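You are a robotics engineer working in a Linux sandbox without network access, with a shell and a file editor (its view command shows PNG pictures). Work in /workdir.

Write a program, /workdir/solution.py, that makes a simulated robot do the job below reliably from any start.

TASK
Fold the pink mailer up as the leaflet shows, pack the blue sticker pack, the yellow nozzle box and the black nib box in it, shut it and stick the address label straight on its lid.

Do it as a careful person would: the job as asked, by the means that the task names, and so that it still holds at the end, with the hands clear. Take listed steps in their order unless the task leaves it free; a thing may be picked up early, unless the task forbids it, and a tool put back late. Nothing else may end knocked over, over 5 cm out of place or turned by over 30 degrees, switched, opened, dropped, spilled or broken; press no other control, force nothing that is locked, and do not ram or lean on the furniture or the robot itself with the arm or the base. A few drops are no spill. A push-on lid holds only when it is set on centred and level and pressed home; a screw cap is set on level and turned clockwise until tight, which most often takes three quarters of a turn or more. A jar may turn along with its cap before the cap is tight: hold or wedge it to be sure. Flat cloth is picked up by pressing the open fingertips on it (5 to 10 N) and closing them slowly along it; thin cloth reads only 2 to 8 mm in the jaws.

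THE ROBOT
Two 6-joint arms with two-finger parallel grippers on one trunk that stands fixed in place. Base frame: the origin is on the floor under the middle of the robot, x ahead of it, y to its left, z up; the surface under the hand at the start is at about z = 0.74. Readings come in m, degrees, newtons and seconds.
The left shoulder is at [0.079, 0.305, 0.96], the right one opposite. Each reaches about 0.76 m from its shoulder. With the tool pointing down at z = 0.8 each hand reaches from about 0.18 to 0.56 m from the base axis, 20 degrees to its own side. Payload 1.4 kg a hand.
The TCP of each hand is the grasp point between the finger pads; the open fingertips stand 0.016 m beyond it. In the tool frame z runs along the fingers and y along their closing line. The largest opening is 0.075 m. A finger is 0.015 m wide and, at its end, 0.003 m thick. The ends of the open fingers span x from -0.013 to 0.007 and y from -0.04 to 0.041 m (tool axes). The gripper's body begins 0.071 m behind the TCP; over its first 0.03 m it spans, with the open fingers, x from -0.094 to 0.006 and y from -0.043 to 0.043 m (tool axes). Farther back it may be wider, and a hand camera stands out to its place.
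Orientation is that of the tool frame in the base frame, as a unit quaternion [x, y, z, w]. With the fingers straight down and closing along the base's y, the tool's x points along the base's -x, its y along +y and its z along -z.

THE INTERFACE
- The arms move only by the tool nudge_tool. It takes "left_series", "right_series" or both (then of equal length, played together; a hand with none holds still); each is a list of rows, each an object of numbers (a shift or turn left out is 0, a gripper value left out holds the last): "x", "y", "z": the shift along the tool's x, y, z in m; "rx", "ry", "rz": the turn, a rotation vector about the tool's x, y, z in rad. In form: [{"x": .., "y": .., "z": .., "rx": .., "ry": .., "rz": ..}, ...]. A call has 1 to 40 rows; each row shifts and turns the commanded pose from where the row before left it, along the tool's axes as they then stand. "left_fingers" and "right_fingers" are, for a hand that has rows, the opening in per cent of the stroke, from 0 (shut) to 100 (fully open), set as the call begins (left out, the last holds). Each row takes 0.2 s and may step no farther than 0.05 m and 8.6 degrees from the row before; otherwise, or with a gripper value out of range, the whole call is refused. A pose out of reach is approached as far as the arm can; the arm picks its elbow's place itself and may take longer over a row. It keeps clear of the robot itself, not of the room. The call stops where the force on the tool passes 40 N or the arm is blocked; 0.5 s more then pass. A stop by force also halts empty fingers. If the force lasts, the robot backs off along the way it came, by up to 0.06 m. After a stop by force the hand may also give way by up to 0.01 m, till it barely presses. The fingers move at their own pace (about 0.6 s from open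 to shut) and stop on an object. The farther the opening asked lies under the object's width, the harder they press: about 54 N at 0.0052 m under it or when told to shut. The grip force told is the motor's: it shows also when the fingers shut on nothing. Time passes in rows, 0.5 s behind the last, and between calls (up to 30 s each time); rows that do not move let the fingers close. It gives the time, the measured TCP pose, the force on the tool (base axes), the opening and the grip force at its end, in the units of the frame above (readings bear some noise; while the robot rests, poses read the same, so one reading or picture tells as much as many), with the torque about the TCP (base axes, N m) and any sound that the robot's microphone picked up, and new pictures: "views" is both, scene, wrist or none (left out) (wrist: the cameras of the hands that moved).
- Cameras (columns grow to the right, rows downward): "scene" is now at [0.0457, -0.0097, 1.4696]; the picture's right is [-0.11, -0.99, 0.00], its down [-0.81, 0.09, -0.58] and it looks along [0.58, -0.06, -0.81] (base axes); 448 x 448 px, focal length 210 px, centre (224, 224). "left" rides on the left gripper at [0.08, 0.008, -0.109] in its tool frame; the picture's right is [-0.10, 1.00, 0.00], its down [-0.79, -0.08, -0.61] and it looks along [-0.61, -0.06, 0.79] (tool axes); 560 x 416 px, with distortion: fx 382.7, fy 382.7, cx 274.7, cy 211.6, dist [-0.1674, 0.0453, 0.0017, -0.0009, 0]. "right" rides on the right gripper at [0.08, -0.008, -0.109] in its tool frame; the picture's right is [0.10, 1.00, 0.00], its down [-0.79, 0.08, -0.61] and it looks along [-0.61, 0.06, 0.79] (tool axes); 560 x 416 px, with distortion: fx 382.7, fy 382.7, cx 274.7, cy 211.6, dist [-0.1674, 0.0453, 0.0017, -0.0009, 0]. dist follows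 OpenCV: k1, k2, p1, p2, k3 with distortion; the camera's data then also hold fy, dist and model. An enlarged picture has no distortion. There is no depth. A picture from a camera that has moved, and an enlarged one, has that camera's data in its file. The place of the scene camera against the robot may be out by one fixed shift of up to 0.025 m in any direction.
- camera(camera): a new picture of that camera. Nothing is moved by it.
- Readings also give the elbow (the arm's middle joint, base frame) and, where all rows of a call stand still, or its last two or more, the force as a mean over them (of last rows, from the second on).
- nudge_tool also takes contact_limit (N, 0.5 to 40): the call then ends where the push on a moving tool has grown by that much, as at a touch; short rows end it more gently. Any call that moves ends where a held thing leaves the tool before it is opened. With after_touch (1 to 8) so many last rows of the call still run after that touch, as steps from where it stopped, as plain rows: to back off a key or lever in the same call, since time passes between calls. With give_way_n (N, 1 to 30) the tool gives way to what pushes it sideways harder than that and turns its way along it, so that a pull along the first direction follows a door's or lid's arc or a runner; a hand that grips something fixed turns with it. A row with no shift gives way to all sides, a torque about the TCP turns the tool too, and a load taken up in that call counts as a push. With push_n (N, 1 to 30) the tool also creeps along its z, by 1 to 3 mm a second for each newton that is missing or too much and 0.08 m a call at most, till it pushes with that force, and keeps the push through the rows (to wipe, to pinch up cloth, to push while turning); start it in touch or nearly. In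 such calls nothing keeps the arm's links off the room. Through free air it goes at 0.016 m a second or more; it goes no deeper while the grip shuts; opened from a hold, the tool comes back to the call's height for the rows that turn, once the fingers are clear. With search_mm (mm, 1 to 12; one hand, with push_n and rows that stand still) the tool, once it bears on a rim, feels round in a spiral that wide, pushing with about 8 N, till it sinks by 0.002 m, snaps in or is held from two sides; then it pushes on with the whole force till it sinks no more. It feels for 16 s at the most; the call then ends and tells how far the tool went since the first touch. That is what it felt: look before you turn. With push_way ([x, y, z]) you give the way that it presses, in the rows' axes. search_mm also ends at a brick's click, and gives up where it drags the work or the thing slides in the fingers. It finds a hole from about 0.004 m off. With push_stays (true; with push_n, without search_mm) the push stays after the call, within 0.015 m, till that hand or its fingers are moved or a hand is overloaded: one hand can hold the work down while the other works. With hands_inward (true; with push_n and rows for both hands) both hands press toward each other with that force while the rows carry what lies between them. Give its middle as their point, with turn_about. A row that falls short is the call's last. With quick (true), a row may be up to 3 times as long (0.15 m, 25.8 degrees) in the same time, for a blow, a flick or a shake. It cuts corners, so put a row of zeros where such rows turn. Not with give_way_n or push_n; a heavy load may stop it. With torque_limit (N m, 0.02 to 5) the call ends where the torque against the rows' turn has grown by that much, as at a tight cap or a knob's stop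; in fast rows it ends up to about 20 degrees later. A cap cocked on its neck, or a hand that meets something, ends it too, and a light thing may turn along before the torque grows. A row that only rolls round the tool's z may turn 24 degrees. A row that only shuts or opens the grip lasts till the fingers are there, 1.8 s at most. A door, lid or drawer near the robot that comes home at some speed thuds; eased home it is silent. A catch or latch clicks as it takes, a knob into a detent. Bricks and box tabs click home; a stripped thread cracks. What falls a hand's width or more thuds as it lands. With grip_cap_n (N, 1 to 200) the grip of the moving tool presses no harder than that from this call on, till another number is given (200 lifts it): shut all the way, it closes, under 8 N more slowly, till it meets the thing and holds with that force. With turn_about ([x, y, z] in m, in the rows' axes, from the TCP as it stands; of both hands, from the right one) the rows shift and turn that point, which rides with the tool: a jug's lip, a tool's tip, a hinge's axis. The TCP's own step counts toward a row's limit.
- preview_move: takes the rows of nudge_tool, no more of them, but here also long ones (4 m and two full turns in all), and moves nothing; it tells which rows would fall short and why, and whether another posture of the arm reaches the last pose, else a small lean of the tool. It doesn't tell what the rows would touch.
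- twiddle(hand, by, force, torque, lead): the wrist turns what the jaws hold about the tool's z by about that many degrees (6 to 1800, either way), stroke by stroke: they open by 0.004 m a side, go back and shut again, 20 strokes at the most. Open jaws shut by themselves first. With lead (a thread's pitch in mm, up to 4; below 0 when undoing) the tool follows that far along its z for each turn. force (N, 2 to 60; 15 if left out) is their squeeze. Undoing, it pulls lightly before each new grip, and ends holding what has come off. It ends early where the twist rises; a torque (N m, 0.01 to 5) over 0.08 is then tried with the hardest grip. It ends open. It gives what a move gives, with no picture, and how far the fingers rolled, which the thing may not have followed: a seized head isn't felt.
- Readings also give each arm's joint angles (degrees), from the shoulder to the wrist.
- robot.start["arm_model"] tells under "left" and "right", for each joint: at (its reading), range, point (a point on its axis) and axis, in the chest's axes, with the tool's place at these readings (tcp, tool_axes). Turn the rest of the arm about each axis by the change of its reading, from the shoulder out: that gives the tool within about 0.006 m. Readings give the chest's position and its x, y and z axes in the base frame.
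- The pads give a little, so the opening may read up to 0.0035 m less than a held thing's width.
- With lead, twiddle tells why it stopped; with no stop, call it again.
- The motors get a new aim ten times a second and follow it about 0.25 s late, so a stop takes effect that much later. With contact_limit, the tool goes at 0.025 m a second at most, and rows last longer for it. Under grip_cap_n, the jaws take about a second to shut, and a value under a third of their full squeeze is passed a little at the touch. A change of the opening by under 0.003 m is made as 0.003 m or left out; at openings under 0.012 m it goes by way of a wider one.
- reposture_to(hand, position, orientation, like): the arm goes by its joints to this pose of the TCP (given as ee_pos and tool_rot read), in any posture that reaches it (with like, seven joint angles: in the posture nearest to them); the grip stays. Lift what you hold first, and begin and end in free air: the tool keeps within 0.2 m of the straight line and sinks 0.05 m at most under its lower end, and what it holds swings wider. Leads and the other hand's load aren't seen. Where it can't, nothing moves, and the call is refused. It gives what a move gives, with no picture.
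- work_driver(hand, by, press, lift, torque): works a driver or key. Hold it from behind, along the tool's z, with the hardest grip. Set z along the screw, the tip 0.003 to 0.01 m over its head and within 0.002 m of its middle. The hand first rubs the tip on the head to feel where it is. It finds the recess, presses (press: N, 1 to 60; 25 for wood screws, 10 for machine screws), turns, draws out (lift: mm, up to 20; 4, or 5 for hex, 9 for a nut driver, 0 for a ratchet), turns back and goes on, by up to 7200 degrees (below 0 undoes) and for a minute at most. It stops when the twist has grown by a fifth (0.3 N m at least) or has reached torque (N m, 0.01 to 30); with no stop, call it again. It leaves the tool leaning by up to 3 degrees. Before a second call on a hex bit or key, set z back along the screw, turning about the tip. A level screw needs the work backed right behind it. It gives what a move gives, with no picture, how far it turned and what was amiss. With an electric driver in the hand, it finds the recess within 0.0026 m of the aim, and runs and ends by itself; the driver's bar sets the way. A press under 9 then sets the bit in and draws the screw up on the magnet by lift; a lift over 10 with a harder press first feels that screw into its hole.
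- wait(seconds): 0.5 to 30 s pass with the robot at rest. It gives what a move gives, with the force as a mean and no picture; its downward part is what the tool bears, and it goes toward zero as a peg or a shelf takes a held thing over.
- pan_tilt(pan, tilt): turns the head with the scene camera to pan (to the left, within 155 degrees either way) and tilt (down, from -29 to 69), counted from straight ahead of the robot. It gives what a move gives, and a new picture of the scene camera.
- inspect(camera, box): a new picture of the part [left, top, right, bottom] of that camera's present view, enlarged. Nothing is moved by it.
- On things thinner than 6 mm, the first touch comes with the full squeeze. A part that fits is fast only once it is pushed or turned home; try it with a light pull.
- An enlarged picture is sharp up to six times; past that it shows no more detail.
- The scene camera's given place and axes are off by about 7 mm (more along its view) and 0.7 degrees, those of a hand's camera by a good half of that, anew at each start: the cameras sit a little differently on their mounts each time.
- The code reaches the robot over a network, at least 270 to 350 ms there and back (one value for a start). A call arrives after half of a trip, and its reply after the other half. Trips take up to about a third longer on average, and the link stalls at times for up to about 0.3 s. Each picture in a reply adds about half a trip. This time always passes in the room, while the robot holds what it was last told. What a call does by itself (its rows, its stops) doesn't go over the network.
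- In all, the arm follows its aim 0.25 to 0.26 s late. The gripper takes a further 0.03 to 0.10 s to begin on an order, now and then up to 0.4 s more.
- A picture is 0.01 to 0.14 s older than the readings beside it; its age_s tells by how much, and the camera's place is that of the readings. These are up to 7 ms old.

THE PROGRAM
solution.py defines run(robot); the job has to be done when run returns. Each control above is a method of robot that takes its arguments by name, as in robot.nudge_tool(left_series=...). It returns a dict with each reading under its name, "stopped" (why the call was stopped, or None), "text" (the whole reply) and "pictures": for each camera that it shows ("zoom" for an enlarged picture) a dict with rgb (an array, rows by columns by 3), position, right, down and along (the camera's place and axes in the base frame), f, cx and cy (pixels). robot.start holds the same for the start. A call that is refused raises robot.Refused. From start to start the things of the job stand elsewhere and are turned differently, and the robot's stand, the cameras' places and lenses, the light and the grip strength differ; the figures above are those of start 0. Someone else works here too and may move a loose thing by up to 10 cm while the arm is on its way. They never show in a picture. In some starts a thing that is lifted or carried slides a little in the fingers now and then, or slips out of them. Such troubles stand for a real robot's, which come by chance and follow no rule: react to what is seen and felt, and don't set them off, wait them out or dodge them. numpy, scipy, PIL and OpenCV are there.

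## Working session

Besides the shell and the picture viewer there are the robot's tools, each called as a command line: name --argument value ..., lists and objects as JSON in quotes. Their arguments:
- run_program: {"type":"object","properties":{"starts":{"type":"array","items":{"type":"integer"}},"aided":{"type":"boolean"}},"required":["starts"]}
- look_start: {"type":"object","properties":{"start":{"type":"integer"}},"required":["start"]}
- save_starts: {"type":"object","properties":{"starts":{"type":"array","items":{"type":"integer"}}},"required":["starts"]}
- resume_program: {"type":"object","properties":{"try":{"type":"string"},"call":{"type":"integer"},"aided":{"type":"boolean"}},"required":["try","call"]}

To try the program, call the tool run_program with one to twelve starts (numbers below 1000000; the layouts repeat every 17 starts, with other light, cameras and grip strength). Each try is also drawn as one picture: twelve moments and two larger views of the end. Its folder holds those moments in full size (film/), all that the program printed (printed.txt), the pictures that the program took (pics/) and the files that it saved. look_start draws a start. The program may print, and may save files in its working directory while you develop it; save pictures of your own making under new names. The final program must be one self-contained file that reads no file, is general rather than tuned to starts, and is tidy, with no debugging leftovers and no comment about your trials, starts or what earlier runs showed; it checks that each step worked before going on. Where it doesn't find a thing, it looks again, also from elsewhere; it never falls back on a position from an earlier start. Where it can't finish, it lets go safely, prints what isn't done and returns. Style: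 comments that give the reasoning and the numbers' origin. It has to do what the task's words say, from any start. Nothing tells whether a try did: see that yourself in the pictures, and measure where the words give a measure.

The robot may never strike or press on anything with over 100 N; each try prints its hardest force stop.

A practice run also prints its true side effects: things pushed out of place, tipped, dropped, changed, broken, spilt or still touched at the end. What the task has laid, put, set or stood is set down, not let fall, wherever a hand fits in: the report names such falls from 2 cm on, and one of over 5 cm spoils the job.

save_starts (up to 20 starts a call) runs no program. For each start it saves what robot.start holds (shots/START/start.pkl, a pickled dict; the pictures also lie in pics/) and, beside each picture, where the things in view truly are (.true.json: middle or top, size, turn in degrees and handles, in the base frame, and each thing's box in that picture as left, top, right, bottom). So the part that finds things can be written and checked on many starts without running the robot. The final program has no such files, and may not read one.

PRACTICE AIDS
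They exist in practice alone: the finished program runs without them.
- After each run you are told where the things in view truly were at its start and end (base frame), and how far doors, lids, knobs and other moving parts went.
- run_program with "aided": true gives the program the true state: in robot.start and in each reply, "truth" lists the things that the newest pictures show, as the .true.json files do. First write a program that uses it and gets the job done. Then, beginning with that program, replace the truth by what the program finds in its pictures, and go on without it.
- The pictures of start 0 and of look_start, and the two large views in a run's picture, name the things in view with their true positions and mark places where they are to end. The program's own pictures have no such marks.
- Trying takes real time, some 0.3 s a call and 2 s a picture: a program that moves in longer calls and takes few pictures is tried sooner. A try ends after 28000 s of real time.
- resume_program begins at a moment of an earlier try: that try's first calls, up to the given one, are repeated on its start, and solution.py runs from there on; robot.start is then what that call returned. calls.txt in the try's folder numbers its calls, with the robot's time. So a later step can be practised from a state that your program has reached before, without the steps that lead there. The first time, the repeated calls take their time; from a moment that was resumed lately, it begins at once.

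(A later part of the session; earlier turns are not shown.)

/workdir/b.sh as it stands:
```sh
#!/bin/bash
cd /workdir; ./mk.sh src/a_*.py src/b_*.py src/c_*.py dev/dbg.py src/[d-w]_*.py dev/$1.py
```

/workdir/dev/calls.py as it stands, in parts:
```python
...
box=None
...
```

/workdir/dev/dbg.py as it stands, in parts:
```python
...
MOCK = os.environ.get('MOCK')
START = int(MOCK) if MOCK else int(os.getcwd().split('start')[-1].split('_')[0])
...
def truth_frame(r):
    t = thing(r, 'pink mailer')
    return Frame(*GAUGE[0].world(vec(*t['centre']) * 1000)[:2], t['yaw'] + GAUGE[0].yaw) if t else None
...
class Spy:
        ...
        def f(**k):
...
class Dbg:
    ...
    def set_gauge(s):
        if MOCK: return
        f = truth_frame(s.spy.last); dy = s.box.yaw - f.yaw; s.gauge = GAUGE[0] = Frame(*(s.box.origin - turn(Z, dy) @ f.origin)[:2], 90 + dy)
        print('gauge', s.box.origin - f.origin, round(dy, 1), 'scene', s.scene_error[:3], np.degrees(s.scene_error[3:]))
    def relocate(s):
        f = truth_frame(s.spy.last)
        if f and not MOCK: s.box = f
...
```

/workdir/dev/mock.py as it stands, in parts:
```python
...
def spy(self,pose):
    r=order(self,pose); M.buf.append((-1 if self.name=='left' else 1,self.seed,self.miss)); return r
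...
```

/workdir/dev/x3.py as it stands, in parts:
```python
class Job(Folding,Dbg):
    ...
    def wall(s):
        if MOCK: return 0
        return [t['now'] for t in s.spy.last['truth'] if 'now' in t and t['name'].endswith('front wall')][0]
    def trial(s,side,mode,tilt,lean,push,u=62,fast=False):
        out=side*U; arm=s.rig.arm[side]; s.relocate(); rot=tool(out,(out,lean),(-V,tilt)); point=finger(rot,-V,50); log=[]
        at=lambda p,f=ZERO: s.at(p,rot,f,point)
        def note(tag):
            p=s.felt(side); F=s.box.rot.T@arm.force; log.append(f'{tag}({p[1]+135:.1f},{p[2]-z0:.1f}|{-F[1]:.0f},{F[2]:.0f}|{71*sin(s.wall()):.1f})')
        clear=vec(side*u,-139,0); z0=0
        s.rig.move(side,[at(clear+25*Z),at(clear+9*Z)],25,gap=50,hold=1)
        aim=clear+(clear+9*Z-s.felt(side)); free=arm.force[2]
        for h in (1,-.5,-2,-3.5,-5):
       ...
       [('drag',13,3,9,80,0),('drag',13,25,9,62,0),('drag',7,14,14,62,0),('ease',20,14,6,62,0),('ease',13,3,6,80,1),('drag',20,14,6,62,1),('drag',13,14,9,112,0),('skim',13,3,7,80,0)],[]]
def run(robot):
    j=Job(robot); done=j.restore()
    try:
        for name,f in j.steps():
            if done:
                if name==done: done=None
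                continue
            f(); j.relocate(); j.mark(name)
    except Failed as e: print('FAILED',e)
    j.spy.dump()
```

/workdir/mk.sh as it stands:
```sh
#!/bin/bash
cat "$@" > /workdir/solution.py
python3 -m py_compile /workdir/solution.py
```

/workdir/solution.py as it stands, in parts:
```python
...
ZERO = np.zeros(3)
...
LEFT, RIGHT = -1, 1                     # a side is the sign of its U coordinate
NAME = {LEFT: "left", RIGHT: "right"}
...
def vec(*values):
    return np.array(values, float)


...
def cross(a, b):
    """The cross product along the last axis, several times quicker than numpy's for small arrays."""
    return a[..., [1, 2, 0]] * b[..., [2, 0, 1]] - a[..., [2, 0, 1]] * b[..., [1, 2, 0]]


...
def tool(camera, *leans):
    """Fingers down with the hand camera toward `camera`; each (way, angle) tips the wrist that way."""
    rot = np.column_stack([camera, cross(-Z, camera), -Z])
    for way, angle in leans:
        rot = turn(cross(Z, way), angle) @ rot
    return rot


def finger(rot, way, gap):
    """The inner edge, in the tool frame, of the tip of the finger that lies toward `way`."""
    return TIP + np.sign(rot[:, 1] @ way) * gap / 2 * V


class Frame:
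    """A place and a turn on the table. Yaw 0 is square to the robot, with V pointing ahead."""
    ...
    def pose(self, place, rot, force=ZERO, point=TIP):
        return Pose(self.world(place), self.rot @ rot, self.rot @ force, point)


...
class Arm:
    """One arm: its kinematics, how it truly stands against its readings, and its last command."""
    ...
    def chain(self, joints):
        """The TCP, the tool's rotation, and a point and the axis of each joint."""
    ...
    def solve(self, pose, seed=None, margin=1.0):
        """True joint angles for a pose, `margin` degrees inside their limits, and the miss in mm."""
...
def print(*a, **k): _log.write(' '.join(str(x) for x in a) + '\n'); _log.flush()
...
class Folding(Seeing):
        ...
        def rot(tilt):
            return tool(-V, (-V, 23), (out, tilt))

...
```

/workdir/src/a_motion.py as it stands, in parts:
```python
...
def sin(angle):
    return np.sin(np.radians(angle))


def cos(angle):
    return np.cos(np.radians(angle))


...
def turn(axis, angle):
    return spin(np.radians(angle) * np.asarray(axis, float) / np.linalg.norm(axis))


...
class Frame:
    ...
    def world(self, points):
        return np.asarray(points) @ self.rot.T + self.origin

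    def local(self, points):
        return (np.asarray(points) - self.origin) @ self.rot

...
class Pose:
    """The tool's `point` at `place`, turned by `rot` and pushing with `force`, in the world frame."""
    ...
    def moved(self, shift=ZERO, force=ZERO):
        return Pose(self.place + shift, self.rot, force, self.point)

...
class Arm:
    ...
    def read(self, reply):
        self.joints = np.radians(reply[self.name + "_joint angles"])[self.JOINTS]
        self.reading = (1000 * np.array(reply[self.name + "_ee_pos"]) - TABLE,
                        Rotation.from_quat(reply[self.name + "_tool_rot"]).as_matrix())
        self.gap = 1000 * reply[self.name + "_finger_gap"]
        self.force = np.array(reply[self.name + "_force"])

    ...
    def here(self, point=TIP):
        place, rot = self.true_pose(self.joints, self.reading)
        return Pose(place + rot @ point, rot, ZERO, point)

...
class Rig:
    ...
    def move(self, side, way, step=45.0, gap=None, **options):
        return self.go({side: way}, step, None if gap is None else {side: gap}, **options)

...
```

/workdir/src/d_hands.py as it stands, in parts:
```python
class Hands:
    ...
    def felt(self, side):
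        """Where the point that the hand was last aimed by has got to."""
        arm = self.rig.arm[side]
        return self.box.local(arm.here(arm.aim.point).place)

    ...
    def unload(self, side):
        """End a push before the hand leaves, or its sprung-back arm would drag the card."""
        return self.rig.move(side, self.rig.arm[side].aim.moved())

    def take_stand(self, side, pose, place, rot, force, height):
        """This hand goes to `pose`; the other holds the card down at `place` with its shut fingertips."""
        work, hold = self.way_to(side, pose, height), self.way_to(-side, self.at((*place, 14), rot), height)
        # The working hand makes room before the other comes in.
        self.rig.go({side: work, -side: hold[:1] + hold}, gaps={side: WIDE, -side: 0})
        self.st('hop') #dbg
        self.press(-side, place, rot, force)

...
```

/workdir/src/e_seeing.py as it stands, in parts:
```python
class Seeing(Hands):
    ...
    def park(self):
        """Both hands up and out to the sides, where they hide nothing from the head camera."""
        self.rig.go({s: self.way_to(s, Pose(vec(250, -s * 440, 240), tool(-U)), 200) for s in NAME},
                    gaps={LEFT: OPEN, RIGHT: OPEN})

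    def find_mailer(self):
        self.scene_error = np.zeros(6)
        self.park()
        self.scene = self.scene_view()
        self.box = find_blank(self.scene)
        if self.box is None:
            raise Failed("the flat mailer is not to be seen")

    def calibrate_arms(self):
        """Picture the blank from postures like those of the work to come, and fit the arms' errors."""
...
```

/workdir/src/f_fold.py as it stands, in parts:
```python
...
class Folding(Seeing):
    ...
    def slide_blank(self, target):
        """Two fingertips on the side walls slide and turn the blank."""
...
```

```bash
cd /workdir; cat > dev/cpl.py <<'EOF'
import sys,pickle,os; os.environ['MOCK']='9'; sys.path.insert(0,'/workdir')
import solution as S; from solution import *
st=pickle.load(open('shots/9/start.pkl','rb')); A={s:Arm(st,s) for s in NAME}
def C(side,box,place,rot,inward):
    a=A[side]; p=box.pose(vec(*place),rot,ZERO,finger(rot,-inward,64)); q,m=a.solve(p,a.home); P,X=a.chain(q)[2:]
    J=cross(X,p.place-P).T; c=box.rot.T@(J/a.STIFFNESS)@J.T@box.rot; t=cross(Z,inward)
    hor=np.array([inward,t]); ch=hor@c@hor.T; cz=hor@c@Z; g=np.linalg.solve(ch,cz)
    return f'miss{m:.0f} c_in {ch[0,0]:.2f} c_t {ch[1,1]:.2f} cross {ch[0,1]:.2f} rise/mm in {g[0]:.2f} t {g[1]:.2f} (free {cz[0]/ch[0,0]:.2f}) kz {1/(c[2,2]-cz@g):.1f} q {np.degrees(q).round()}'
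for y in(-68,0):
  b=Frame(366,y,0)
  print('ear R',C(RIGHT,b,(160,92,0),tool(-V,(U,8),(-V,4)),-U)); print('side R',C(RIGHT,b,(250,0,0),tool(-V,(U,8)),-U));print('side L',C(LEFT,b,(-250,0,0),tool(-V,(-U,8)),U))
  for tilt,lean in((13,14),(7,5),(7,25),(0,5),(-10,5),(7,40),(7,-10)): print('front R',tilt,lean,C(RIGHT,b,(82,-135,0),tool(U,(U,lean),(-V,tilt)),V))
EOF
python3 dev/cpl.py; python3 dev/calls.py 031_start0 19 22 l | cut -c1-170;  python3 dev/calls.py 030_start0 81 92 r | cut -c1-170
```

```text
ear R miss0 c_in 2.72 c_t 4.52 cross -0.23 rise/mm in 0.01 t -0.02 (free 0.01) kz 2.0 q [10. 48. 88. 38. 83. 10.]
side R miss0 c_in 2.43 c_t 4.63 cross 0.19 rise/mm in -0.02 t 0.06 (free -0.02) kz 2.8 q [ -2.  35. 113.  32.  82.  -2.]
side L miss0 c_in 2.67 c_t 4.37 cross 0.58 rise/mm in 0.03 t -0.06 (free 0.02) kz 2.6 q [ 20.  38. 108.  31.  82.  20.]
front R 13 14 miss0 c_in 3.63 c_t 3.39 cross 1.21 rise/mm in 0.15 t 0.10 (free 0.19) kz 10.5 q [ 43.  11. 153.  -3.  88. -48.]
front R 7 5 miss0 c_in 3.54 c_t 3.48 cross 1.22 rise/mm in 0.06 t -0.03 (free 0.05) kz 5.9 q [ 45.  18. 142.  11.  91. -46.]
front R 7 25 miss0 c_in 4.20 c_t 2.66 cross 1.00 rise/mm in 0.06 t 0.27 (free 0.13) kz 11.0 q [ 32.  11. 155.  -5.  73. -57.]
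front R 0 5 miss0 c_in 3.69 c_t 3.27 cross 1.16 rise/mm in -0.04 t -0.03 (free -0.06) kz 4.7 q [ 41.  22. 136.  18.  86. -49.]
front R -10 5 miss0 c_in 3.68 c_t 2.98 cross 1.00 rise/mm in -0.20 t -0.04 (free -0.21) kz 3.5 q [ 37.  29. 127.  29.  80. -53.]
front R 7 40 miss0 c_in 4.33 c_t 1.81 cross 0.45 rise/mm in 0.05 t 0.52 (free 0.11) kz 12.3 q [ 20.  14. 161. -16.  55. -66.]
front R 7 -10 miss0 c_in 3.04 c_t 3.47 cross 1.03 rise/mm in 0.05 t -0.25 (free -0.04) kz 3.6 q [ 51.  28. 129.  26. 102. -38.]
ear R miss0 c_in 2.89 c_t 4.35 cross -0.45 rise/mm in 0.03 t -0.02 (free 0.04) kz 1.8 q [19. 51. 82. 40. 84. 19.]
side R miss0 c_in 2.47 c_t 4.57 cross -0.23 rise/mm in 0.00 t 0.06 (free -0.00) kz 2.8 q [  9.  35. 113.  31.  82.   9.]
side L miss0 c_in 2.47 c_t 4.58 cross 0.23 rise/mm in 0.00 t -0.06 (free -0.00) kz 2.8 q [  9.  35. 113.  31.  82.   9.]
front R 13 14 miss0 c_in 3.18 c_t 3.90 cross 1.09 rise/mm in 0.14 t 0.13 (free 0.19) kz 6.6 q [ 54.  19. 141.   1.  92. -38.]
front R 7 5 miss0 c_in 3.17 c_t 3.90 cross 1.08 rise/mm in 0.05 t -0.01 (free 0.05) kz 4.1 q [ 54.  26. 129.  17.  93. -37.]
front R 7 25 miss0 c_in 3.65 c_t 3.23 cross 1.12 rise/mm in 0.05 t 0.29 (free 0.15) kz 8.0 q [ 45.  17. 146.  -6.  77. -44.]
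front R 0 5 miss0 c_in 3.32 c_t 3.68 cross 1.09 rise/mm in -0.05 t -0.01 (free -0.06) kz 3.5 q [ 50.  29. 124.  23.  87. -39.]
front R -10 5 miss0 c_in 3.33 c_t 3.33 cross 0.99 rise/mm in -0.20 t -0.02 (free -0.21) kz 2.8 q [ 46.  35. 116.  32.  79. -44.]
front R 7 40 miss0 c_in 3.88 c_t 2.26 cross 0.85 rise/mm in 0.04 t 0.55 (free 0.16) kz 10.2 q [ 36.  18. 156. -25.  62. -48.]
front R 7 -10 miss0 c_in 2.84 c_t 3.72 cross 0.84 rise/mm in 0.03 t -0.23 (free -0.03) kz 2.6 q [ 58.  37. 114.  35. 101. -31.]
19 l 3 tip [ -81.7 -106.9   14.5] cmd-read [-0.3 -0.3 -1.6] [0.1 0.2 0. ] F [0.4 0.1 1.9] T [-0.2 -0.  -0.3] g 64 z [-5.2 -6.9] 
20 l 4 tip [ -81.7 -107.7    4.9] cmd-read [-0.6  0.1 -1.7] [0.1 0.  0.1] F [-1.   0.5  6.6] T [-2.3 -0.3 -0.1] g 64 z [-5.  -6.9] 
21 l 2 tip [ -81.8 -107.8    4.8] cmd-read [-0.5  0.2 -3.1] [0.1 0.  0.1] F [-0.9 -0.6  8.3] T [-3.   0.1 -0.2] g 64 z [-5.  -6.9] 
22 l 17 tip [-72.4 -81.9  28. ] cmd-read [0.2 1.8 0. ] [0.5 0.  0. ] F [ 0.4 -0.1 -3.7] T [-0.6 -0.8  0.3] g 64 z [ -6.  -11.7] 
81 r 4 tip [  80.9 -114.1   12.7] cmd-read [-0.9 -0.1 -0.7] [-0.2 -0.1 -0.4] F [-0.4 -1.3  1.3] T [-0.1 -0.1 -0.5] g 50 z [ 3.2 -7.2] 
82 r 4 tip [  81.2 -113.8    8.2] cmd-read [-2.2  0.5 -4.7] [-0.1  0.4 -0.4] F [ 0.4 -2.1 21.3] T [-7.2 -1.2 -0.4] g 50 z [ 2.7 -7. ] 
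83 r 3 tip [  83.2 -111.1    8.3] cmd-read [-9.7 18.  -0.5] [4.3 1.8 0.6] F [ 0.9 -9.  18.3] T [-6.9 -1.8 -1.1] g 50 z [ 2.1 -6.3] 
84 r 2 tip [  83.2 -111.1    8.3] cmd-read [-9.7 18.   0.8] [4.3 1.8 0.6] F [ 0.1 -7.1 18.2] T [-6.5 -1.8 -1.3] g 50 z [ 2.1 -6.3] 
85 r 2 tip [  83.  -111.     8.7] cmd-read [-9.5 18.   1.6] [4.2 1.7 0.6] F [-1.5 -4.5 12. ] T [-5.9 -2.3 -1.3] g 50 z [ 2.2 -6.4] 
86 r 2 tip [  83.1 -111.1    8.8] cmd-read [-9.5 18.   2.2] [4.3 1.7 0.6] F [-2.2 -4.3 11.5] T [-5.6 -2.4 -1.2] g 50 z [ 2.3 -6.3] 
87 r 2 tip [  82.1 -111.     8.8] cmd-read [-9.5 18.   3. ] [4.3 1.7 0.6] F [-2.  -4.5 12. ] T [-6.  -2.5 -1. ] g 50 z [ 2.3 -6.3] 
88 r 1 tip [  81.  -106.8   10.4] cmd-read [-5.2 11.4  4.3] [2.7 0.8 0.3] F [-2.4 -0.5 -0.1] T [-1.  -1.2 -0.4] g 50 z [ 3.1 -7.9] 
89 r 1 tip [  80.7 -106.6   12. ] cmd-read [-4.9 11.3  5.3] [2.9 0.6 0.3] F [ 0.4 -3.3 -3.6] T [-0.1  0.1  0. ] g 50 z [ 3.3 -7.8] 
90 r 1 tip [  81.  -106.3   16.1] cmd-read [-5.2 11.6  5. ] [2.9 0.6 0.3] F [-0.6 -3.1 -3.5] T [ 0.   0.  -0.3] g 50 z [ 3.3 -7.8] 
91 r 1 tip [  80.8 -105.3   21.1] cmd-read [-5.  11.7  5. ] [3.  0.7 0.1] F [ 0.7 -4.5 -4.7] T [ 0.   0.2 -0.6] g 50 z [ 3.3 -7.7] 
92 r 9 tip [  80.9 -105.6   21.3] cmd-read [-5.2 12.   4.8] [3.2 0.8 0.1] F [ 0.2 -3.3 -4.7] T [ 0.8 -0.   0.4] g 50 z [ 3.2 -7.6] 
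```

```bash
cd /workdir; python3 - <<'EOF'
s=open('dev/x3.py').read()
a=s.index("    def trial"); b=s.index("def run(robot)")
s=s[:a]+'''    def trial(s,side,mode,push,tilt=7,lean=5,u=72):
        out=side*U; arm=s.rig.arm[side]; s.relocate(); rot=tool(out,(out,lean),(-V,tilt)); point=finger(rot,-V,64); log=[]
        at=lambda p,f=ZERO: s.at(p,rot,f,point)
        def note(tag):
            p=s.felt(side); F=s.box.rot.T@arm.force; f=s.box if MOCK else truth_frame(s.spy.last); b=s.box.local(f.world(vec(side*u,-135,0)))[1]+135
            log.append(f'{tag}({p[1]+135-b:.1f},{p[2]:.1f}|{F[2]:.0f}|{71*sin(s.wall()):.1f}|{b:.0f})')
        clear=vec(side*u,-139,0)
        s.rig.move(side,[at(clear+22*Z),at(clear+8*Z)],25,gap=64,hold=1)
        aim=clear+(clear+8*Z-s.felt(side))
        s.rig.move(side,at(aim,-8*Z),3,hold=1); note('t'); z0=s.felt(side)[2]
        aim=aim+z0*Z; start=aim+5*V; first=0
        if mode=='hover':
            s.rig.move(side,at(aim+3.2*Z),3,hold=1); note('h'); dz=z0+2-s.felt(side)[2]
            s.rig.move(side,[at(aim+(3.2+dz*.7)*Z),at(aim+(3.2+dz*.7)*Z+9*V)],1.5,hold=1); note('a')
            s.rig.move(side,[at(aim+9*V,-6*Z),at(start,push*V-6*Z)],1.5,hold=1); note('d')
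        elif mode=='two':
            s.rig.move(side,[at(start,1.5*V-4*Z)]+[at(start+k*Z,1.5*V) for k in np.arange(0,2.6,.5)],hold=1); note('a')
            s.rig.move(side,[at(start,1.5*V-6*Z),at(start,push*V-6*Z)],1.5,hold=1); note('d')
        elif mode=='drag':
            hold=s.rig.arm[-side].aim; s.rig.move(side,at(start,push*V-12*Z),3)
            s.rig.move(-side,Pose(hold.place-s.box.rot@(6*V),hold.rot,hold.force-s.box.rot@(12*V),hold.point),3,hold=1); note('d')
            s.rig.move(-side,Pose(s.rig.arm[-side].here().place*(U+V)+hold.place*Z,hold.rot,hold.force-s.box.rot@(push*V),hold.point),3)
        def arc(a):
            radial,up=cos(a)*V-sin(a)*Z,sin(a)*V+cos(a)*Z
            return at(start+71*(V-radial),push*radial+min(a/8,1.5)*up)
        s.rig.move(side,[at(start,push*V-4*Z)]+[arc(np.degrees(r/71)) for r in [*np.arange(0,3.5,.5),3.6,4.4,5.4]]); note('5')
        s.rig.move(side,[arc(np.degrees(r/71)) for r in [6.6,8,10,13,16]]); note('16'); ok=s.wall()>5
        aim=arm.aim; s.rig.move(side,[aim.moved(force=aim.force/3),aim.moved(s.box.rot@(4*Z-14*V))],12)
        print('OK' if ok else '--',mode,push,tilt,lean,*log)
    def steps(s):
        def cal():
            s.box=Frame(*MOCK_BOX,0) if MOCK else None
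            s.park() if MOCK else s.find_mailer()
            s.calibrate_arms(); s.set_gauge()
        def drag():
            s.table_edge=200; s.touched=False; s.slide_blank(Frame(378,-40 if START%2 else 0,0))
        def tests():
            side=RIGHT if START%2 else LEFT; out=side*U
            for t in TESTS:
                s.relocate()
                if s.rig.arm[-side].aim.force[2]>-5 or t[0]=='drag' or np.linalg.norm(s.felt(-side)[:2]-[-side*12,24])>12:
                    s.unload(-side); s.take_stand(side,s.at((side*72,-105,45),tool(out,(out,5),(-V,7))),(-side*8,27),tool(-V,(-V,8),(-out,36)),28,60)
                s.trial(side,*t)
                if MOCK: s.st('x')
        return [('cal',cal),('drag',drag),('tests',tests)]
TESTS=[('plain',4),('hover',4.5),('two',4.5),('plain',2.5),('hover',7),('two',7),('plain',7),('plain',4,4,0),('hover',4.5,4,0),('drag',5)]
'''+s[b:]
open('dev/x3.py','w').write(s)
EOF
./b.sh x3; python3 dev/mock.py 0 378,0 | grep -v '^--' | cut -c1-200;  python3 dev/mock.py 9 378,-40 | grep -v '^--' | cut -c1-200
```

```text
  view arms=38(f-b/f+b)
longer 0.7
longer 0.7
  hop arms=37(f+b/cam)
  x arms=35(f+b/cam)
  x arms=29(plate/cam)
  x arms=36(f+b/cam)
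time 169
  view arms=38(f-b/f+b)
longer 0.7
longer 0.7
  hop arms=37(cam/f-b)
  x arms=35(cam/f-b)
  x arms=29(cam/plate)
  x arms=36(cam/f-b)
time 169
```

```bash
cd /workdir; sed -i 's/lean=5,u=72/lean=5,u=80/; s/(side\*72,-105,45)/(side*80,-105,45)/; s/tool(-V,(-V,8),(-out,36))/tool(-V,(-V,3),(-out,36))/' dev/x3.py; ./b.sh x3; python3 dev/mock.py 0 378,0 | grep -v '^--' | cut -c1-200
```

```text
  view arms=38(f-b/f+b)
longer 0.7
longer 0.7
  hop arms=41(m5/m5)
  x arms=40(m5/cam)
time 169
```

run_program --starts '[0,9]' --aided true

```text
start 0: the program ran to its end; ended at 185 s after 87 calls; force stops 0; side effects: mo box is still touched; picture: runs/032_start0/film.png
truly, at the start (base frame, m): pink mailer middle [0.367, -0.044, 0.741], turned -120.0 degrees; blue sticker pack middle [0.459, -0.447, 0.756], turned 165.0 degrees; pink mailer inside top [0.371, -0.046, 0.743], turned -120.0 degrees; yellow nozzle box middle [0.436, -0.529, 0.756], turned 165.0 degrees; black nib box middle [0.482, -0.366, 0.756], turned 165.0 degrees; address label middle [0.432, 0.34, 0.815], turned -102.0 degrees; label feeder middle [0.469, 0.331, 0.777], turned -102.0 degrees; pink mailer right inner wall middle [0.258, -0.231, 0.741], turned to 0.0 degrees (shut 90.0, open 0.0); pink mailer right wall top middle [0.277, -0.198, 0.741], turned to 0.0 degrees (shut 90.0, open 0.0); pink mailer right outer wall middle [0.297, -0.164, 0.741], turned to 0.0 degrees (shut 90.0, open 0.0); pink mailer right back ear middle [0.387, -0.205, 0.741], turned to 0.0 degrees (shut 90.0, open 0.0); pink mailer right front ear middle [0.218, -0.106, 0.741], turned to -0.0 degrees (shut 90.0, open 0.0); pink mailer right lid wing middle [0.478, -0.247, 0.741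], turned to 0.0 degrees (shut 90.0, open 0.0); pink mailer back wall middle [0.453, -0.095, 0.741], turned to -0.0 degrees (shut 90.0, open 0.0); pink mailer left front ear middle [0.348, 0.116, 0.741], turned to -0.0 degrees (shut 90.0, open 0.0); order goods board middle [0.459, -0.447, 0.744], turned 165.0 degrees
truly, at the end (base frame, m): pink mailer middle [0.383, 0.011, 0.741], turned -91.0 degrees; blue sticker pack middle [0.459, -0.447, 0.756], turned 165.0 degrees; pink mailer inside top [0.387, 0.011, 0.743], turned -91.0 degrees; yellow nozzle box middle [0.436, -0.529, 0.756], turned 165.0 degrees; black nib box middle [0.482, -0.366, 0.756], turned 165.0 degrees; address label middle [0.432, 0.34, 0.815], turned -102.0 degrees; pink mailer left front ear middle [0.287, 0.141, 0.742], turned to 0.0 degrees (shut 90.0, open 0.0); pink mailer back wall middle [0.482, 0.009, 0.741], turned to 0.0 degrees (shut 90.0, open 0.0); pink mailer front wall middle [0.284, 0.012, 0.741], turned to 0.0 degrees (shut 90.0, open 0.0); pink mailer right outer wall middle [0.381, -0.128, 0.742], turned to 0.2 degrees (shut 90.0, open 0.0); pink mailer left outer wall middle [0.385, 0.15, 0.742], turned to 0.0 degrees (shut 90.0, open 0.0); pink mailer right back ear middle [0.479, -0.12, 0.742], turned to 0.2 degrees (shut 90.0, open 0.0); pink mailer left wall top middle [0.386, 0.189, 0.742], turned to 0.2 degrees (shut 90.0, open 0.0); pink mailer right wall top middle [0.38, -0.167, 0.742], turned to 0.7 degrees (shut 90.0, open 0.0); pink mailer right front ear middle [0.283, -0.116, 0.742], turned to 0.1 degrees (shut 90.0, open 0.0); pink mailer left back ear middle [0.483, 0.138, 0.742], turned to 0.1 degrees (shut 90.0, open 0.0)
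truly, parts that move: pink mailer right inner wall turns from 90 (shut) to 0 (open) degrees: 0 at the start, 0 to 0.1 on the way, 0.1 at the end; pink mailer right wall top turns from 90 (shut) to 0 (open) degrees: 0 at the start, 0 to 1 on the way, 0.7 at the end; pink mailer right outer wall turns from 90 (shut) to 0 (open) degrees: 0 at the start, 0 to 0.4 on the way, 0.2 at the end; pink mailer right back ear turns from 90 (shut) to 0 (open) degrees: 0 at the start, 0 to 0.2 on the way, 0.2 at the end; pink mailer right front ear turns from 90 (shut) to 0 (open) degrees: -0 at the start, -0 to 0.1 on the way, 0.1 at the end; pink mailer right lid wing turns from 90 (shut) to 0 (open) degrees: 0 at the start, 0 to 0 on the way, 0 at the end; pink mailer back wall turns from 90 (shut) to 0 (open) degrees: -0 at the start, -0 to -0 on the way, 0 at the end; pink mailer left front ear turns from 90 (shut) to 0 (open) degrees: -0 at the start, -0 to 0.1 on the way, 0 at the end

start 9: the program ran to its end; ended at 182 s after 88 calls; force stops 0; side effects: mo box is still touched; picture: runs/032_start9/film.png
truly, at the start (base frame, m): pink mailer middle [0.432, -0.023, 0.741], turned -64.0 degrees; blue sticker pack middle [0.521, -0.464, 0.756], turned -101.0 degrees; pink mailer inside top [0.435, -0.022, 0.743], turned -64.0 degrees; yellow nozzle box middle [0.605, -0.48, 0.756], turned -101.0 degrees; black nib box middle [0.438, -0.447, 0.756], turned -101.0 degrees; address label middle [0.372, 0.33, 0.815], turned -106.0 degrees; label feeder middle [0.409, 0.319, 0.777], turned -106.0 degrees; pink mailer left inner wall middle [0.339, 0.172, 0.741], turned to 0.0 degrees (shut 90.0, open 0.0); pink mailer left wall top middle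 [0.355, 0.137, 0.741], turned to 0.0 degrees (shut 90.0, open 0.0); order goods board middle [0.521, -0.464, 0.744], turned -101.0 degrees; pink mailer left outer wall middle [0.372, 0.102, 0.741], turned to 0.0 degrees (shut 90.0, open 0.0); pink mailer left back ear middle [0.465, 0.135, 0.741], turned to 0.0 degrees (shut 90.0, open 0.0); pink mailer left front ear middle [0.288, 0.05, 0.741], turned to -0.0 degrees (shut 90.0, open 0.0); pink mailer left lid wing middle [0.559, 0.169, 0.741], turned to 0.0 degrees (shut 90.0, open 0.0)
truly, at the end (base frame, m): pink mailer middle [0.391, -0.054, 0.741], turned -86.0 degrees; pink mailer inside top [0.395, -0.054, 0.743], turned -86.0 degrees; yellow nozzle box middle [0.605, -0.48, 0.756], turned -101.0 degrees; black nib box middle [0.438, -0.447, 0.756], turned -101.0 degrees; pink mailer right front ear middle [0.302, -0.19, 0.742], turned to 0.1 degrees (shut 90.0, open 0.0); pink mailer back wall middle [0.49, -0.047, 0.742], turned to 0.1 degrees (shut 90.0, open 0.0); pink mailer front wall middle [0.292, -0.062, 0.742], turned to 0.5 degrees (shut 90.0, open 0.0); pink mailer left outer wall middle [0.38, 0.084, 0.742], turned to 0.6 degrees (shut 90.0, open 0.0); pink mailer left back ear middle [0.479, 0.081, 0.742], turned to 0.2 degrees (shut 90.0, open 0.0); pink mailer right outer wall middle [0.401, -0.193, 0.742], turned to 0.1 degrees (shut 90.0, open 0.0); pink mailer right wall top middle [0.404, -0.232, 0.742], turned to 0.2 degrees (shut 90.0, open 0.0); pink mailer left wall top middle [0.377, 0.123, 0.742], turned to 0.2 degrees (shut 90.0, open 0.0); pink mailer left front ear middle [0.283, 0.067, 0.742], turned to 0.0 degrees (shut 90.0, open 0.0); pink mailer right back ear middle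 [0.498, -0.176, 0.742], turned to 0.1 degrees (shut 90.0, open 0.0); pink mailer lid middle [0.588, -0.04, 0.742], turned to -0.2 degrees (shut 90.0, open 0.0); pink mailer right inner wall middle [0.406, -0.27, 0.742], turned to 0.0 degrees (shut 90.0, open 0.0)
truly, parts that move: pink mailer left inner wall turns from 90 (shut) to 0 (open) degrees: 0 at the start, 0 to 0 on the way, -0 at the end; pink mailer left wall top turns from 90 (shut) to 0 (open) degrees: 0 at the start, 0 to 0.5 on the way, 0.2 at the end; pink mailer left outer wall turns from 90 (shut) to 0 (open) degrees: 0 at the start, 0 to 0.6 on the way, 0.6 at the end; pink mailer left back ear turns from 90 (shut) to 0 (open) degrees: 0 at the start, 0 to 0.2 on the way, 0.2 at the end; pink mailer left front ear turns from 90 (shut) to 0 (open) degrees: -0 at the start, -0 to 0.1 on the way, 0 at the end; pink mailer left lid wing turns from 90 (shut) to 0 (open) degrees: 0 at the start, 0 to 0 on the way, 0 at the end; pink mailer right front ear turns from 90 (shut) to 0 (open) degrees: -0 at the start, -0 to 0.1 on the way, 0.1 at the end; pink mailer right inner wall turns from 90 (shut) to 0 (open) degrees: 0 at the start, 0 to 0.1 on the way, 0 at the end
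```

```bash
cd /workdir; for s in 0 9; do echo == $s; tail -n +6 runs/032_start$s/log.txt | grep -v 'hop\|==' | cut -c1-260; done
```

```text
== 0
longer -0.3
longer 2.5
-- plain 4 7 5 t(-4.4,0.9|10|0.1|0) 5(-0.8,5.2|-2|3.6|0) 16(13.7,17.0|-1|0.0|0)
-- hover 4.5 7 5 t(-5.8,1.1|9|0.0|0) h(-4.3,3.0|-1|0.0|0) a(1.9,4.5|2|0.0|0) d(2.4,3.7|11|-0.0|0) 5(12.9,6.6|-2|0.0|0) 16(17.0,18.3|-1|0.0|0)
-- two 4.5 7 5 t(-5.2,0.7|11|0.0|0) a(-1.8,2.5|-2|1.0|0) d(-1.3,1.3|5|0.0|0) 5(-0.9,5.8|-2|3.8|0) 16(14.1,17.8|-2|0.2|1)
-- plain 2.5 7 5 t(-5.2,0.6|12|0.0|0) 5(-2.2,3.9|-3|2.2|0) 16(10.3,16.4|0|0.5|0)
OK hover 7 7 5 t(-5.1,0.6|13|0.5|0) h(-4.3,2.7|-2|0.5|0) a(-2.7,2.3|-0|0.1|0) d(-1.9,0.9|8|0.0|0) 5(-0.4,4.3|-2|2.7|0) 16(-0.6,14.0|-4|12.0|2)
-- two 7 7 5 t(-4.5,2.3|16|-0.0|0) a(1.7,5.4|-0|0.0|0) d(7.4,4.3|4|-0.0|0) 5(23.5,10.4|-1|0.0|0) 16(25.7,20.5|-2|0.0|0)
-- plain 7 7 5 t(-5.0,2.6|17|-0.0|0) 5(24.6,9.4|-3|0.0|0) 16(26.7,20.4|-2|0.0|0)
-- plain 4 4 0 t(-3.8,2.3|16|-0.0|0) 5(12.7,6.8|-1|0.0|0) 16(15.3,16.9|-1|0.0|0)
-- hover 4.5 4 0 t(-4.6,2.1|17|-0.0|0) h(-4.6,4.1|-2|0.0|0) a(4.2,4.6|0|0.0|0) d(5.0,3.2|11|-0.0|0) 5(14.1,6.8|-2|0.0|0) 16(17.3,17.0|-2|0.0|0)
-- drag 5 7 5 t(-5.4,2.3|18|-0.0|0) d(-2.2,3.0|11|-0.0|0) 5(14.8,7.7|-1|0.0|0) 16(19.6,19.1|-0|0.0|0)
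== 9
longer 0.2
longer -1.1
-- plain 4 7 5 t(-4.9,1.1|11|0.1|0) 5(2.1,6.0|-3|3.7|0) 16(15.9,18.3|-1|0.6|0)
-- hover 4.5 7 5 t(-4.3,0.9|13|0.6|0) h(-3.4,2.4|-2|0.6|0) a(4.6,4.6|2|0.0|0) d(5.3,3.8|13|-0.0|0) 5(14.3,7.3|-1|0.0|0) 16(18.7,17.5|-2|0.0|0)
-- two 4.5 7 5 t(-5.1,1.3|10|0.0|0) a(1.4,4.4|0|-0.0|0) d(1.6,3.3|15|-0.0|0) 5(14.0,8.7|-2|0.0|0) 16(16.8,19.1|-2|0.0|0)
-- plain 2.5 7 5 t(-5.0,0.9|11|0.0|0) 5(5.8,6.5|-1|1.1|0) 16(13.2,17.9|-2|1.1|0)
-- hover 7 7 5 t(-5.9,1.1|12|1.1|0) h(-4.2,4.3|-2|1.1|0) a(0.8,2.7|1|1.1|0) d(2.5,2.1|0|0.0|0) 5(3.1,7.2|-2|4.7|0) 16(22.0,18.9|-1|0.0|1)
-- two 7 7 5 t(-5.8,0.9|12|0.0|0) a(-0.3,1.9|-0|0.0|0) d(1.6,1.5|8|0.0|0) 5(2.1,5.1|-2|2.6|0) 16(23.9,18.4|0|0.0|0)
-- plain 7 7 5 t(-5.9,1.2|15|0.0|0) 5(2.7,5.5|-2|2.2|1) 16(23.8,18.1|-1|0.9|1)
OK plain 4 4 0 t(-3.5,0.6|7|0.9|0) 5(1.5,6.2|-3|5.4|0) 16(3.3,15.4|-4|14.2|0)
-- hover 4.5 4 0 t(-4.6,0.2|12|0.0|0) h(-4.5,2.4|0|0.0|0) a(0.5,2.1|1|0.0|0) d(1.3,0.5|12|0.0|0) 5(2.2,3.8|-3|2.2|0) 16(16.6,14.7|-1|0.4|0)
-- drag 5 7 5 t(-6.6,-0.1|25|0.4|0) d(0.6,-0.3|32|0.2|-5) 5(2.1,2.1|-1|0.4|-5) 16(22.1,13.1|-2|0.6|-5)
```

```bash
cd /workdir; python3 - <<'EOF'
s=open('dev/x3.py').read()
a=s.index("    def trial"); b=s.index("    def steps")
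s=s[:a]+'''    def trial(s,side,follow,push,tilt=7,lean=5,u=80):
        out=side*U; arm=s.rig.arm[side]; s.relocate(); rot=tool(out,(out,lean),(-V,tilt)); point=finger(rot,-V,72); log=[]
        at=lambda p,f=ZERO,a=0: s.at(p,turn(-U,a)@rot,f,point)
        def note(tag):
            p=s.felt(side); f=s.box if MOCK else truth_frame(s.spy.last); b=s.box.local(f.world(vec(side*u,-135,0)))[1]+135
            log.append(f'{tag}({p[1]+135-b:.1f},{p[2]-71*sin(s.wall()):.1f}|{s.wall():.1f})')
        clear=vec(side*u,-141,0)
        s.rig.move(side,[at(clear+22*Z),at(clear+8*Z)],25,gap=72,hold=1)
        aim=clear+(clear+8*Z-s.felt(side))
        s.rig.move(side,at(aim,-8*Z),3,hold=1); note('t'); z0=s.felt(side)[2]
        start=aim+z0*Z+6*V
        def arc(a):
            radial,up=cos(a)*V-sin(a)*Z,sin(a)*V+cos(a)*Z
            return at(start+71*(V-radial),push*radial+min(a/8,1.5)*up,follow*max(0,a-1.5))
        s.rig.move(side,[at(start,push*V-4*Z)]+[arc(np.degrees(r/71)) for r in [*np.arange(0,3.5,.5),3.6,4.4,5.4]]); note('')
        for rs in ([6.6,8,9.5],[11,12.5,14],[15.5,17,18.5]):
            if s.wall()>1 or MOCK: s.rig.move(side,[arc(np.degrees(r/71)) for r in rs]); note('')
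        ok=s.wall()>9
        aim=arm.aim; s.rig.move(side,[aim.moved(force=aim.force/3),aim.moved(s.box.rot@(4*Z-14*V))],12)
        print('OK' if ok else '--',follow,push,tilt,lean,*log)
'''+s[b:]
a=s.index("TESTS=["); b=s.index("def run(robot)")
s=s[:a]+"TESTS=[(1,4.5,5,0),(0,4.5,5,0),(1,7,5,0),(0,7,5,0),(1,7,7,5),(0,10,5,0),(1,10,5,0),(0,7,5,-5),(0,7,14,0),(1,3,5,0)]\n"+s[b:]
s=s.replace(" or t[0]=='drag'","")
open('dev/x3.py','w').write(s)
EOF
./b.sh x3; python3 dev/mock.py 0 378,0 | grep -v '^--' | cut -c1-200
```

```text
  view arms=38(f-b/f+b)
longer 0.7
longer 0.7
  hop arms=41(m5/m5)
  x arms=41(m5/cam)
  x arms=41(m5/cam)
  x arms=22(m5/cam)
  x arms=39(f+b/cam)
  x arms=41(m5/cam)
time 160
```

```bash
cd /workdir; sed -i 's/(0,7,5,-5)/(1,7,10,0)/' dev/x3.py; ./b.sh x3
```

```text
(no output)
```

run_program --starts '[0,9]' --aided true

```text
start 0: the program ran to its end; ended at 171 s after 84 calls; force stops 0; side effects: mo box is still touched; picture: runs/033_start0/film.png
truly, at the start (base frame, m): pink mailer middle [0.367, -0.044, 0.741], turned -120.0 degrees; blue sticker pack middle [0.459, -0.447, 0.756], turned 165.0 degrees; pink mailer inside top [0.371, -0.046, 0.743], turned -120.0 degrees; yellow nozzle box middle [0.436, -0.529, 0.756], turned 165.0 degrees; black nib box middle [0.482, -0.366, 0.756], turned 165.0 degrees; address label middle [0.432, 0.34, 0.815], turned -102.0 degrees; label feeder middle [0.469, 0.331, 0.777], turned -102.0 degrees; pink mailer right inner wall middle [0.258, -0.231, 0.741], turned to 0.0 degrees (shut 90.0, open 0.0); pink mailer right wall top middle [0.277, -0.198, 0.741], turned to 0.0 degrees (shut 90.0, open 0.0); pink mailer right outer wall middle [0.297, -0.164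, 0.741], turned to 0.0 degrees (shut 90.0, open 0.0); pink mailer right back ear middle [0.387, -0.205, 0.741], turned to 0.0 degrees (shut 90.0, open 0.0); pink mailer right front ear middle [0.218, -0.106, 0.741], turned to -0.0 degrees (shut 90.0, open 0.0); pink mailer right lid wing middle [0.478, -0.247, 0.741], turned to 0.0 degrees (shut 90.0, open 0.0); pink mailer back wall middle [0.453, -0.095, 0.741], turned to -0.0 degrees (shut 90.0, open 0.0); pink mailer left front ear middle [0.348, 0.116, 0.741], turned to -0.0 degrees (shut 90.0, open 0.0); order goods board middle [0.459, -0.447, 0.744], turned 165.0 degrees
truly, at the end (base frame, m): pink mailer middle [0.395, 0.012, 0.741], turned -97.0 degrees; blue sticker pack middle [0.459, -0.447, 0.756], turned 165.0 degrees; pink mailer inside top [0.399, 0.012, 0.743], turned -97.0 degrees; yellow nozzle box middle [0.436, -0.529, 0.756], turned 165.0 degrees; black nib box middle [0.482, -0.366, 0.756], turned 165.0 degrees; pink mailer left front ear middle [0.314, 0.153, 0.742], turned to 0.2 degrees (shut 90.0, open 0.0); pink mailer back wall middle [0.494, 0.0, 0.741], turned to 0.0 degrees (shut 90.0, open 0.0); pink mailer front wall middle [0.297, 0.025, 0.742], turned to 0.1 degrees (shut 90.0, open 0.0); pink mailer right outer wall middle [0.378, -0.125, 0.742], turned to 0.6 degrees (shut 90.0, open 0.0); pink mailer left outer wall middle [0.413, 0.15, 0.742], turned to 0.1 degrees (shut 90.0, open 0.0); pink mailer right back ear middle [0.476, -0.128, 0.742], turned to 0.3 degrees (shut 90.0, open 0.0); pink mailer left wall top middle [0.418, 0.189, 0.742], turned to -0.0 degrees (shut 90.0, open 0.0); pink mailer right wall top middle [0.373, -0.164, 0.742], turned to 0.2 degrees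 (shut 90.0, open 0.0); pink mailer right front ear middle [0.282, -0.103, 0.742], turned to 0.0 degrees (shut 90.0, open 0.0); pink mailer left back ear middle [0.509, 0.128, 0.742], turned to 0.1 degrees (shut 90.0, open 0.0); pink mailer left inner wall middle [0.423, 0.227, 0.742], turned to -0.1 degrees (shut 90.0, open 0.0)
truly, parts that move: pink mailer right inner wall turns from 90 (shut) to 0 (open) degrees: 0 at the start, 0 to 0.1 on the way, 0 at the end; pink mailer right wall top turns from 90 (shut) to 0 (open) degrees: 0 at the start, 0 to 1 on the way, 0.2 at the end; pink mailer right outer wall turns from 90 (shut) to 0 (open) degrees: 0 at the start, 0 to 0.7 on the way, 0.6 at the end; pink mailer right back ear turns from 90 (shut) to 0 (open) degrees: 0 at the start, 0 to 0.3 on the way, 0.3 at the end; pink mailer right front ear turns from 90 (shut) to 0 (open) degrees: -0 at the start, -0 to 0.1 on the way, 0 at the end; pink mailer right lid wing turns from 90 (shut) to 0 (open) degrees: 0 at the start, 0 to 0 on the way, 0 at the end; pink mailer back wall turns from 90 (shut) to 0 (open) degrees: -0 at the start, -0 to -0 on the way, 0 at the end; pink mailer left front ear turns from 90 (shut) to 0 (open) degrees: -0 at the start, -0 to 0.2 on the way, 0.2 at the end

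start 9: the program ran to its end; ended at 157 s after 79 calls; force stops 0; side effects: mo box is still touched; picture: runs/033_start9/film.png
truly, at the start (base frame, m): pink mailer middle [0.432, -0.023, 0.741], turned -64.0 degrees; blue sticker pack middle [0.521, -0.464, 0.756], turned -101.0 degrees; pink mailer inside top [0.435, -0.022, 0.743], turned -64.0 degrees; yellow nozzle box middle [0.605, -0.48, 0.756], turned -101.0 degrees; black nib box middle [0.438, -0.447, 0.756], turned -101.0 degrees; address label middle [0.372, 0.33, 0.815], turned -106.0 degrees; label feeder middle [0.409, 0.319, 0.777], turned -106.0 degrees; pink mailer left inner wall middle [0.339, 0.172, 0.741], turned to 0.0 degrees (shut 90.0, open 0.0); pink mailer left wall top middle [0.355, 0.137, 0.741], turned to 0.0 degrees (shut 90.0, open 0.0); order goods board middle [0.521, -0.464, 0.744], turned -101.0 degrees; pink mailer left outer wall middle [0.372, 0.102, 0.741], turned to 0.0 degrees (shut 90.0, open 0.0); pink mailer left back ear middle [0.465, 0.135, 0.741], turned to 0.0 degrees (shut 90.0, open 0.0); pink mailer left front ear middle [0.288, 0.05, 0.741], turned to -0.0 degrees (shut 90.0, open 0.0); pink mailer left lid wing middle [0.559, 0.169, 0.741], turned to 0.0 degrees (shut 90.0, open 0.0)
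truly, at the end (base frame, m): pink mailer middle [0.403, -0.054, 0.741], turned -83.0 degrees; pink mailer inside top [0.407, -0.053, 0.743], turned -83.0 degrees; black nib box middle [0.438, -0.447, 0.756], turned -101.0 degrees; pink mailer right front ear middle [0.322, -0.194, 0.742], turned to 0.2 degrees (shut 90.0, open 0.0); pink mailer back wall middle [0.501, -0.041, 0.741], turned to 0.0 degrees (shut 90.0, open 0.0); pink mailer front wall middle [0.304, -0.067, 0.742], turned to 0.9 degrees (shut 90.0, open 0.0); pink mailer left outer wall middle [0.385, 0.084, 0.742], turned to 0.6 degrees (shut 90.0, open 0.0); pink mailer left back ear middle [0.483, 0.087, 0.742], turned to 0.0 degrees (shut 90.0, open 0.0); pink mailer right outer wall middle [0.421, -0.192, 0.742], turned to 0.1 degrees (shut 90.0, open 0.0); pink mailer right wall top middle [0.426, -0.23, 0.742], turned to 0.0 degrees (shut 90.0, open 0.0); pink mailer left wall top middle [0.38, 0.122, 0.742], turned to 0.1 degrees (shut 90.0, open 0.0); pink mailer left front ear middle [0.289, 0.061, 0.742], turned to 0.4 degrees (shut 90.0, open 0.0); pink mailer right back ear middle [0.517, -0.169, 0.742], turned to 0.1 degrees (shut 90.0, open 0.0); pink mailer lid middle [0.598, -0.028, 0.742], turned to -0.0 degrees (shut 90.0, open 0.0); pink mailer right inner wall middle [0.431, -0.268, 0.742], turned to -0.1 degrees (shut 90.0, open 0.0); pink mailer left inner wall middle [0.375, 0.16, 0.743], turned to -0.1 degrees (shut 90.0, open 0.0)
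truly, parts that move: pink mailer left inner wall turns from 90 (shut) to 0 (open) degrees: 0 at the start, -0.1 to 0 on the way, -0.1 at the end; pink mailer left wall top turns from 90 (shut) to 0 (open) degrees: 0 at the start, 0 to 0.4 on the way, 0.1 at the end; pink mailer left outer wall turns from 90 (shut) to 0 (open) degrees: 0 at the start, 0 to 0.7 on the way, 0.6 at the end; pink mailer left back ear turns from 90 (shut) to 0 (open) degrees: 0 at the start, 0 to 0.1 on the way, 0 at the end; pink mailer left front ear turns from 90 (shut) to 0 (open) degrees: -0 at the start, -0 to 0.4 on the way, 0.4 at the end; pink mailer left lid wing turns from 90 (shut) to 0 (open) degrees: 0 at the start, 0 to 0 on the way, 0 at the end; pink mailer right front ear turns from 90 (shut) to 0 (open) degrees: -0 at the start, -0.1 to 0.2 on the way, 0.2 at the end; pink mailer right inner wall turns from 90 (shut) to 0 (open) degrees: 0 at the start, -0.1 to 0 on the way, -0.1 at the end
```

```bash
cd /workdir; for s in 0 9; do echo == $s; tail -n +8 runs/033_start$s/log.txt | grep -v 'hop\|==' | cut -c1-260; done
```

```text
== 0
-- 1 4.5 5 0 t(-5.6,-0.3|0.2) (-2.0,0.6|4.1) (-1.3,0.7|7.8) (13.4,13.0|0.0)
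-- 0 4.5 5 0 t(-6.4,-0.4|0.0) (-1.5,1.0|1.9) (-1.4,0.9|5.2) (-1.4,1.1|8.0) (14.3,16.4|0.0)
-- 1 7 5 0 t(-6.1,0.1|0.0) (-1.7,0.8|4.7) (-0.9,0.5|8.1) (16.8,12.3|0.0)
-- 0 7 5 0 t(-5.8,-0.1|0.0) (-0.6,0.8|3.0) (-1.0,1.2|5.9) (-1.4,1.1|9.3) (22.1,17.7|0.0)
-- 1 7 7 5 t(-7.6,0.3|0.0) (-0.8,0.9|3.3) (-0.9,0.9|6.0) (-0.1,0.7|9.7) (23.4,14.3|0.0)
-- 0 10 5 0 t(-5.8,-0.1|0.0) (-1.3,0.9|3.5) (-1.2,0.9|6.2) (0.3,1.3|9.9) (26.6,17.8|0.0)
-- 1 10 5 0 t(-5.7,0.0|0.0) (-0.9,0.9|4.4) (-1.0,0.5|8.1) (0.5,0.8|11.2) (29.1,13.9|0.1)
-- 1 7 10 0 t(-8.2,-0.1|0.1) (-1.2,1.0|3.5) (-1.7,0.9|7.6) (-0.7,0.6|10.4) (26.7,15.8|0.1)
-- 0 7 14 0 t(-8.9,0.2|0.1) (-0.7,1.8|3.2) (-0.3,1.8|6.7) (0.9,10.9|3.0) (26.5,23.0|0.0)
-- 1 3 5 0 t(-5.6,-0.2|0.0) (-1.7,0.6|4.0) (-1.4,0.8|6.6) (14.7,12.5|0.1)
== 9
-- 1 4.5 5 0 t(-6.1,0.7|0.1) (2.2,1.3|3.6) (9.1,9.3|0.3)
-- 0 4.5 5 0 t(-5.1,0.3|0.2) (1.9,1.3|2.9) (2.2,1.5|6.8) (14.6,14.0|0.1)
-- 1 7 5 0 t(-5.8,0.6|0.1) (1.6,1.6|4.8) (1.9,1.5|8.7) (23.5,12.9|0.0)
-- 0 7 5 0 t(-6.4,1.1|0.0) (2.0,2.1|4.0) (2.6,2.4|7.3) (21.6,17.3|0.0)
-- 1 7 7 5 t(-8.7,0.7|0.0) (2.8,2.4|2.5) (3.1,1.9|6.1) (3.5,2.0|9.4) (31.8,14.7|0.0)
-- 0 10 5 0 t(-6.3,0.4|0.0) (2.3,2.1|4.0) (2.9,2.4|6.9) (3.7,2.9|10.1) (30.9,20.0|0.0)
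-- 1 10 5 0 t(-6.0,0.3|0.0) (2.5,1.7|3.3) (3.0,1.3|6.6) (4.3,1.3|9.4) (31.4,12.1|0.0)
-- 1 7 10 0 t(-7.9,0.9|0.0) (2.5,2.2|3.8) (3.1,1.8|7.9) (25.2,14.3|0.0)
-- 0 7 14 0 t(-8.4,0.9|0.0) (2.6,2.9|3.6) (3.0,3.3|6.8) (18.9,17.8|0.0)
-- 1 3 5 0 t(-6.8,0.4|0.0) (0.4,1.1|2.6) (11.0,8.1|1.0)
```

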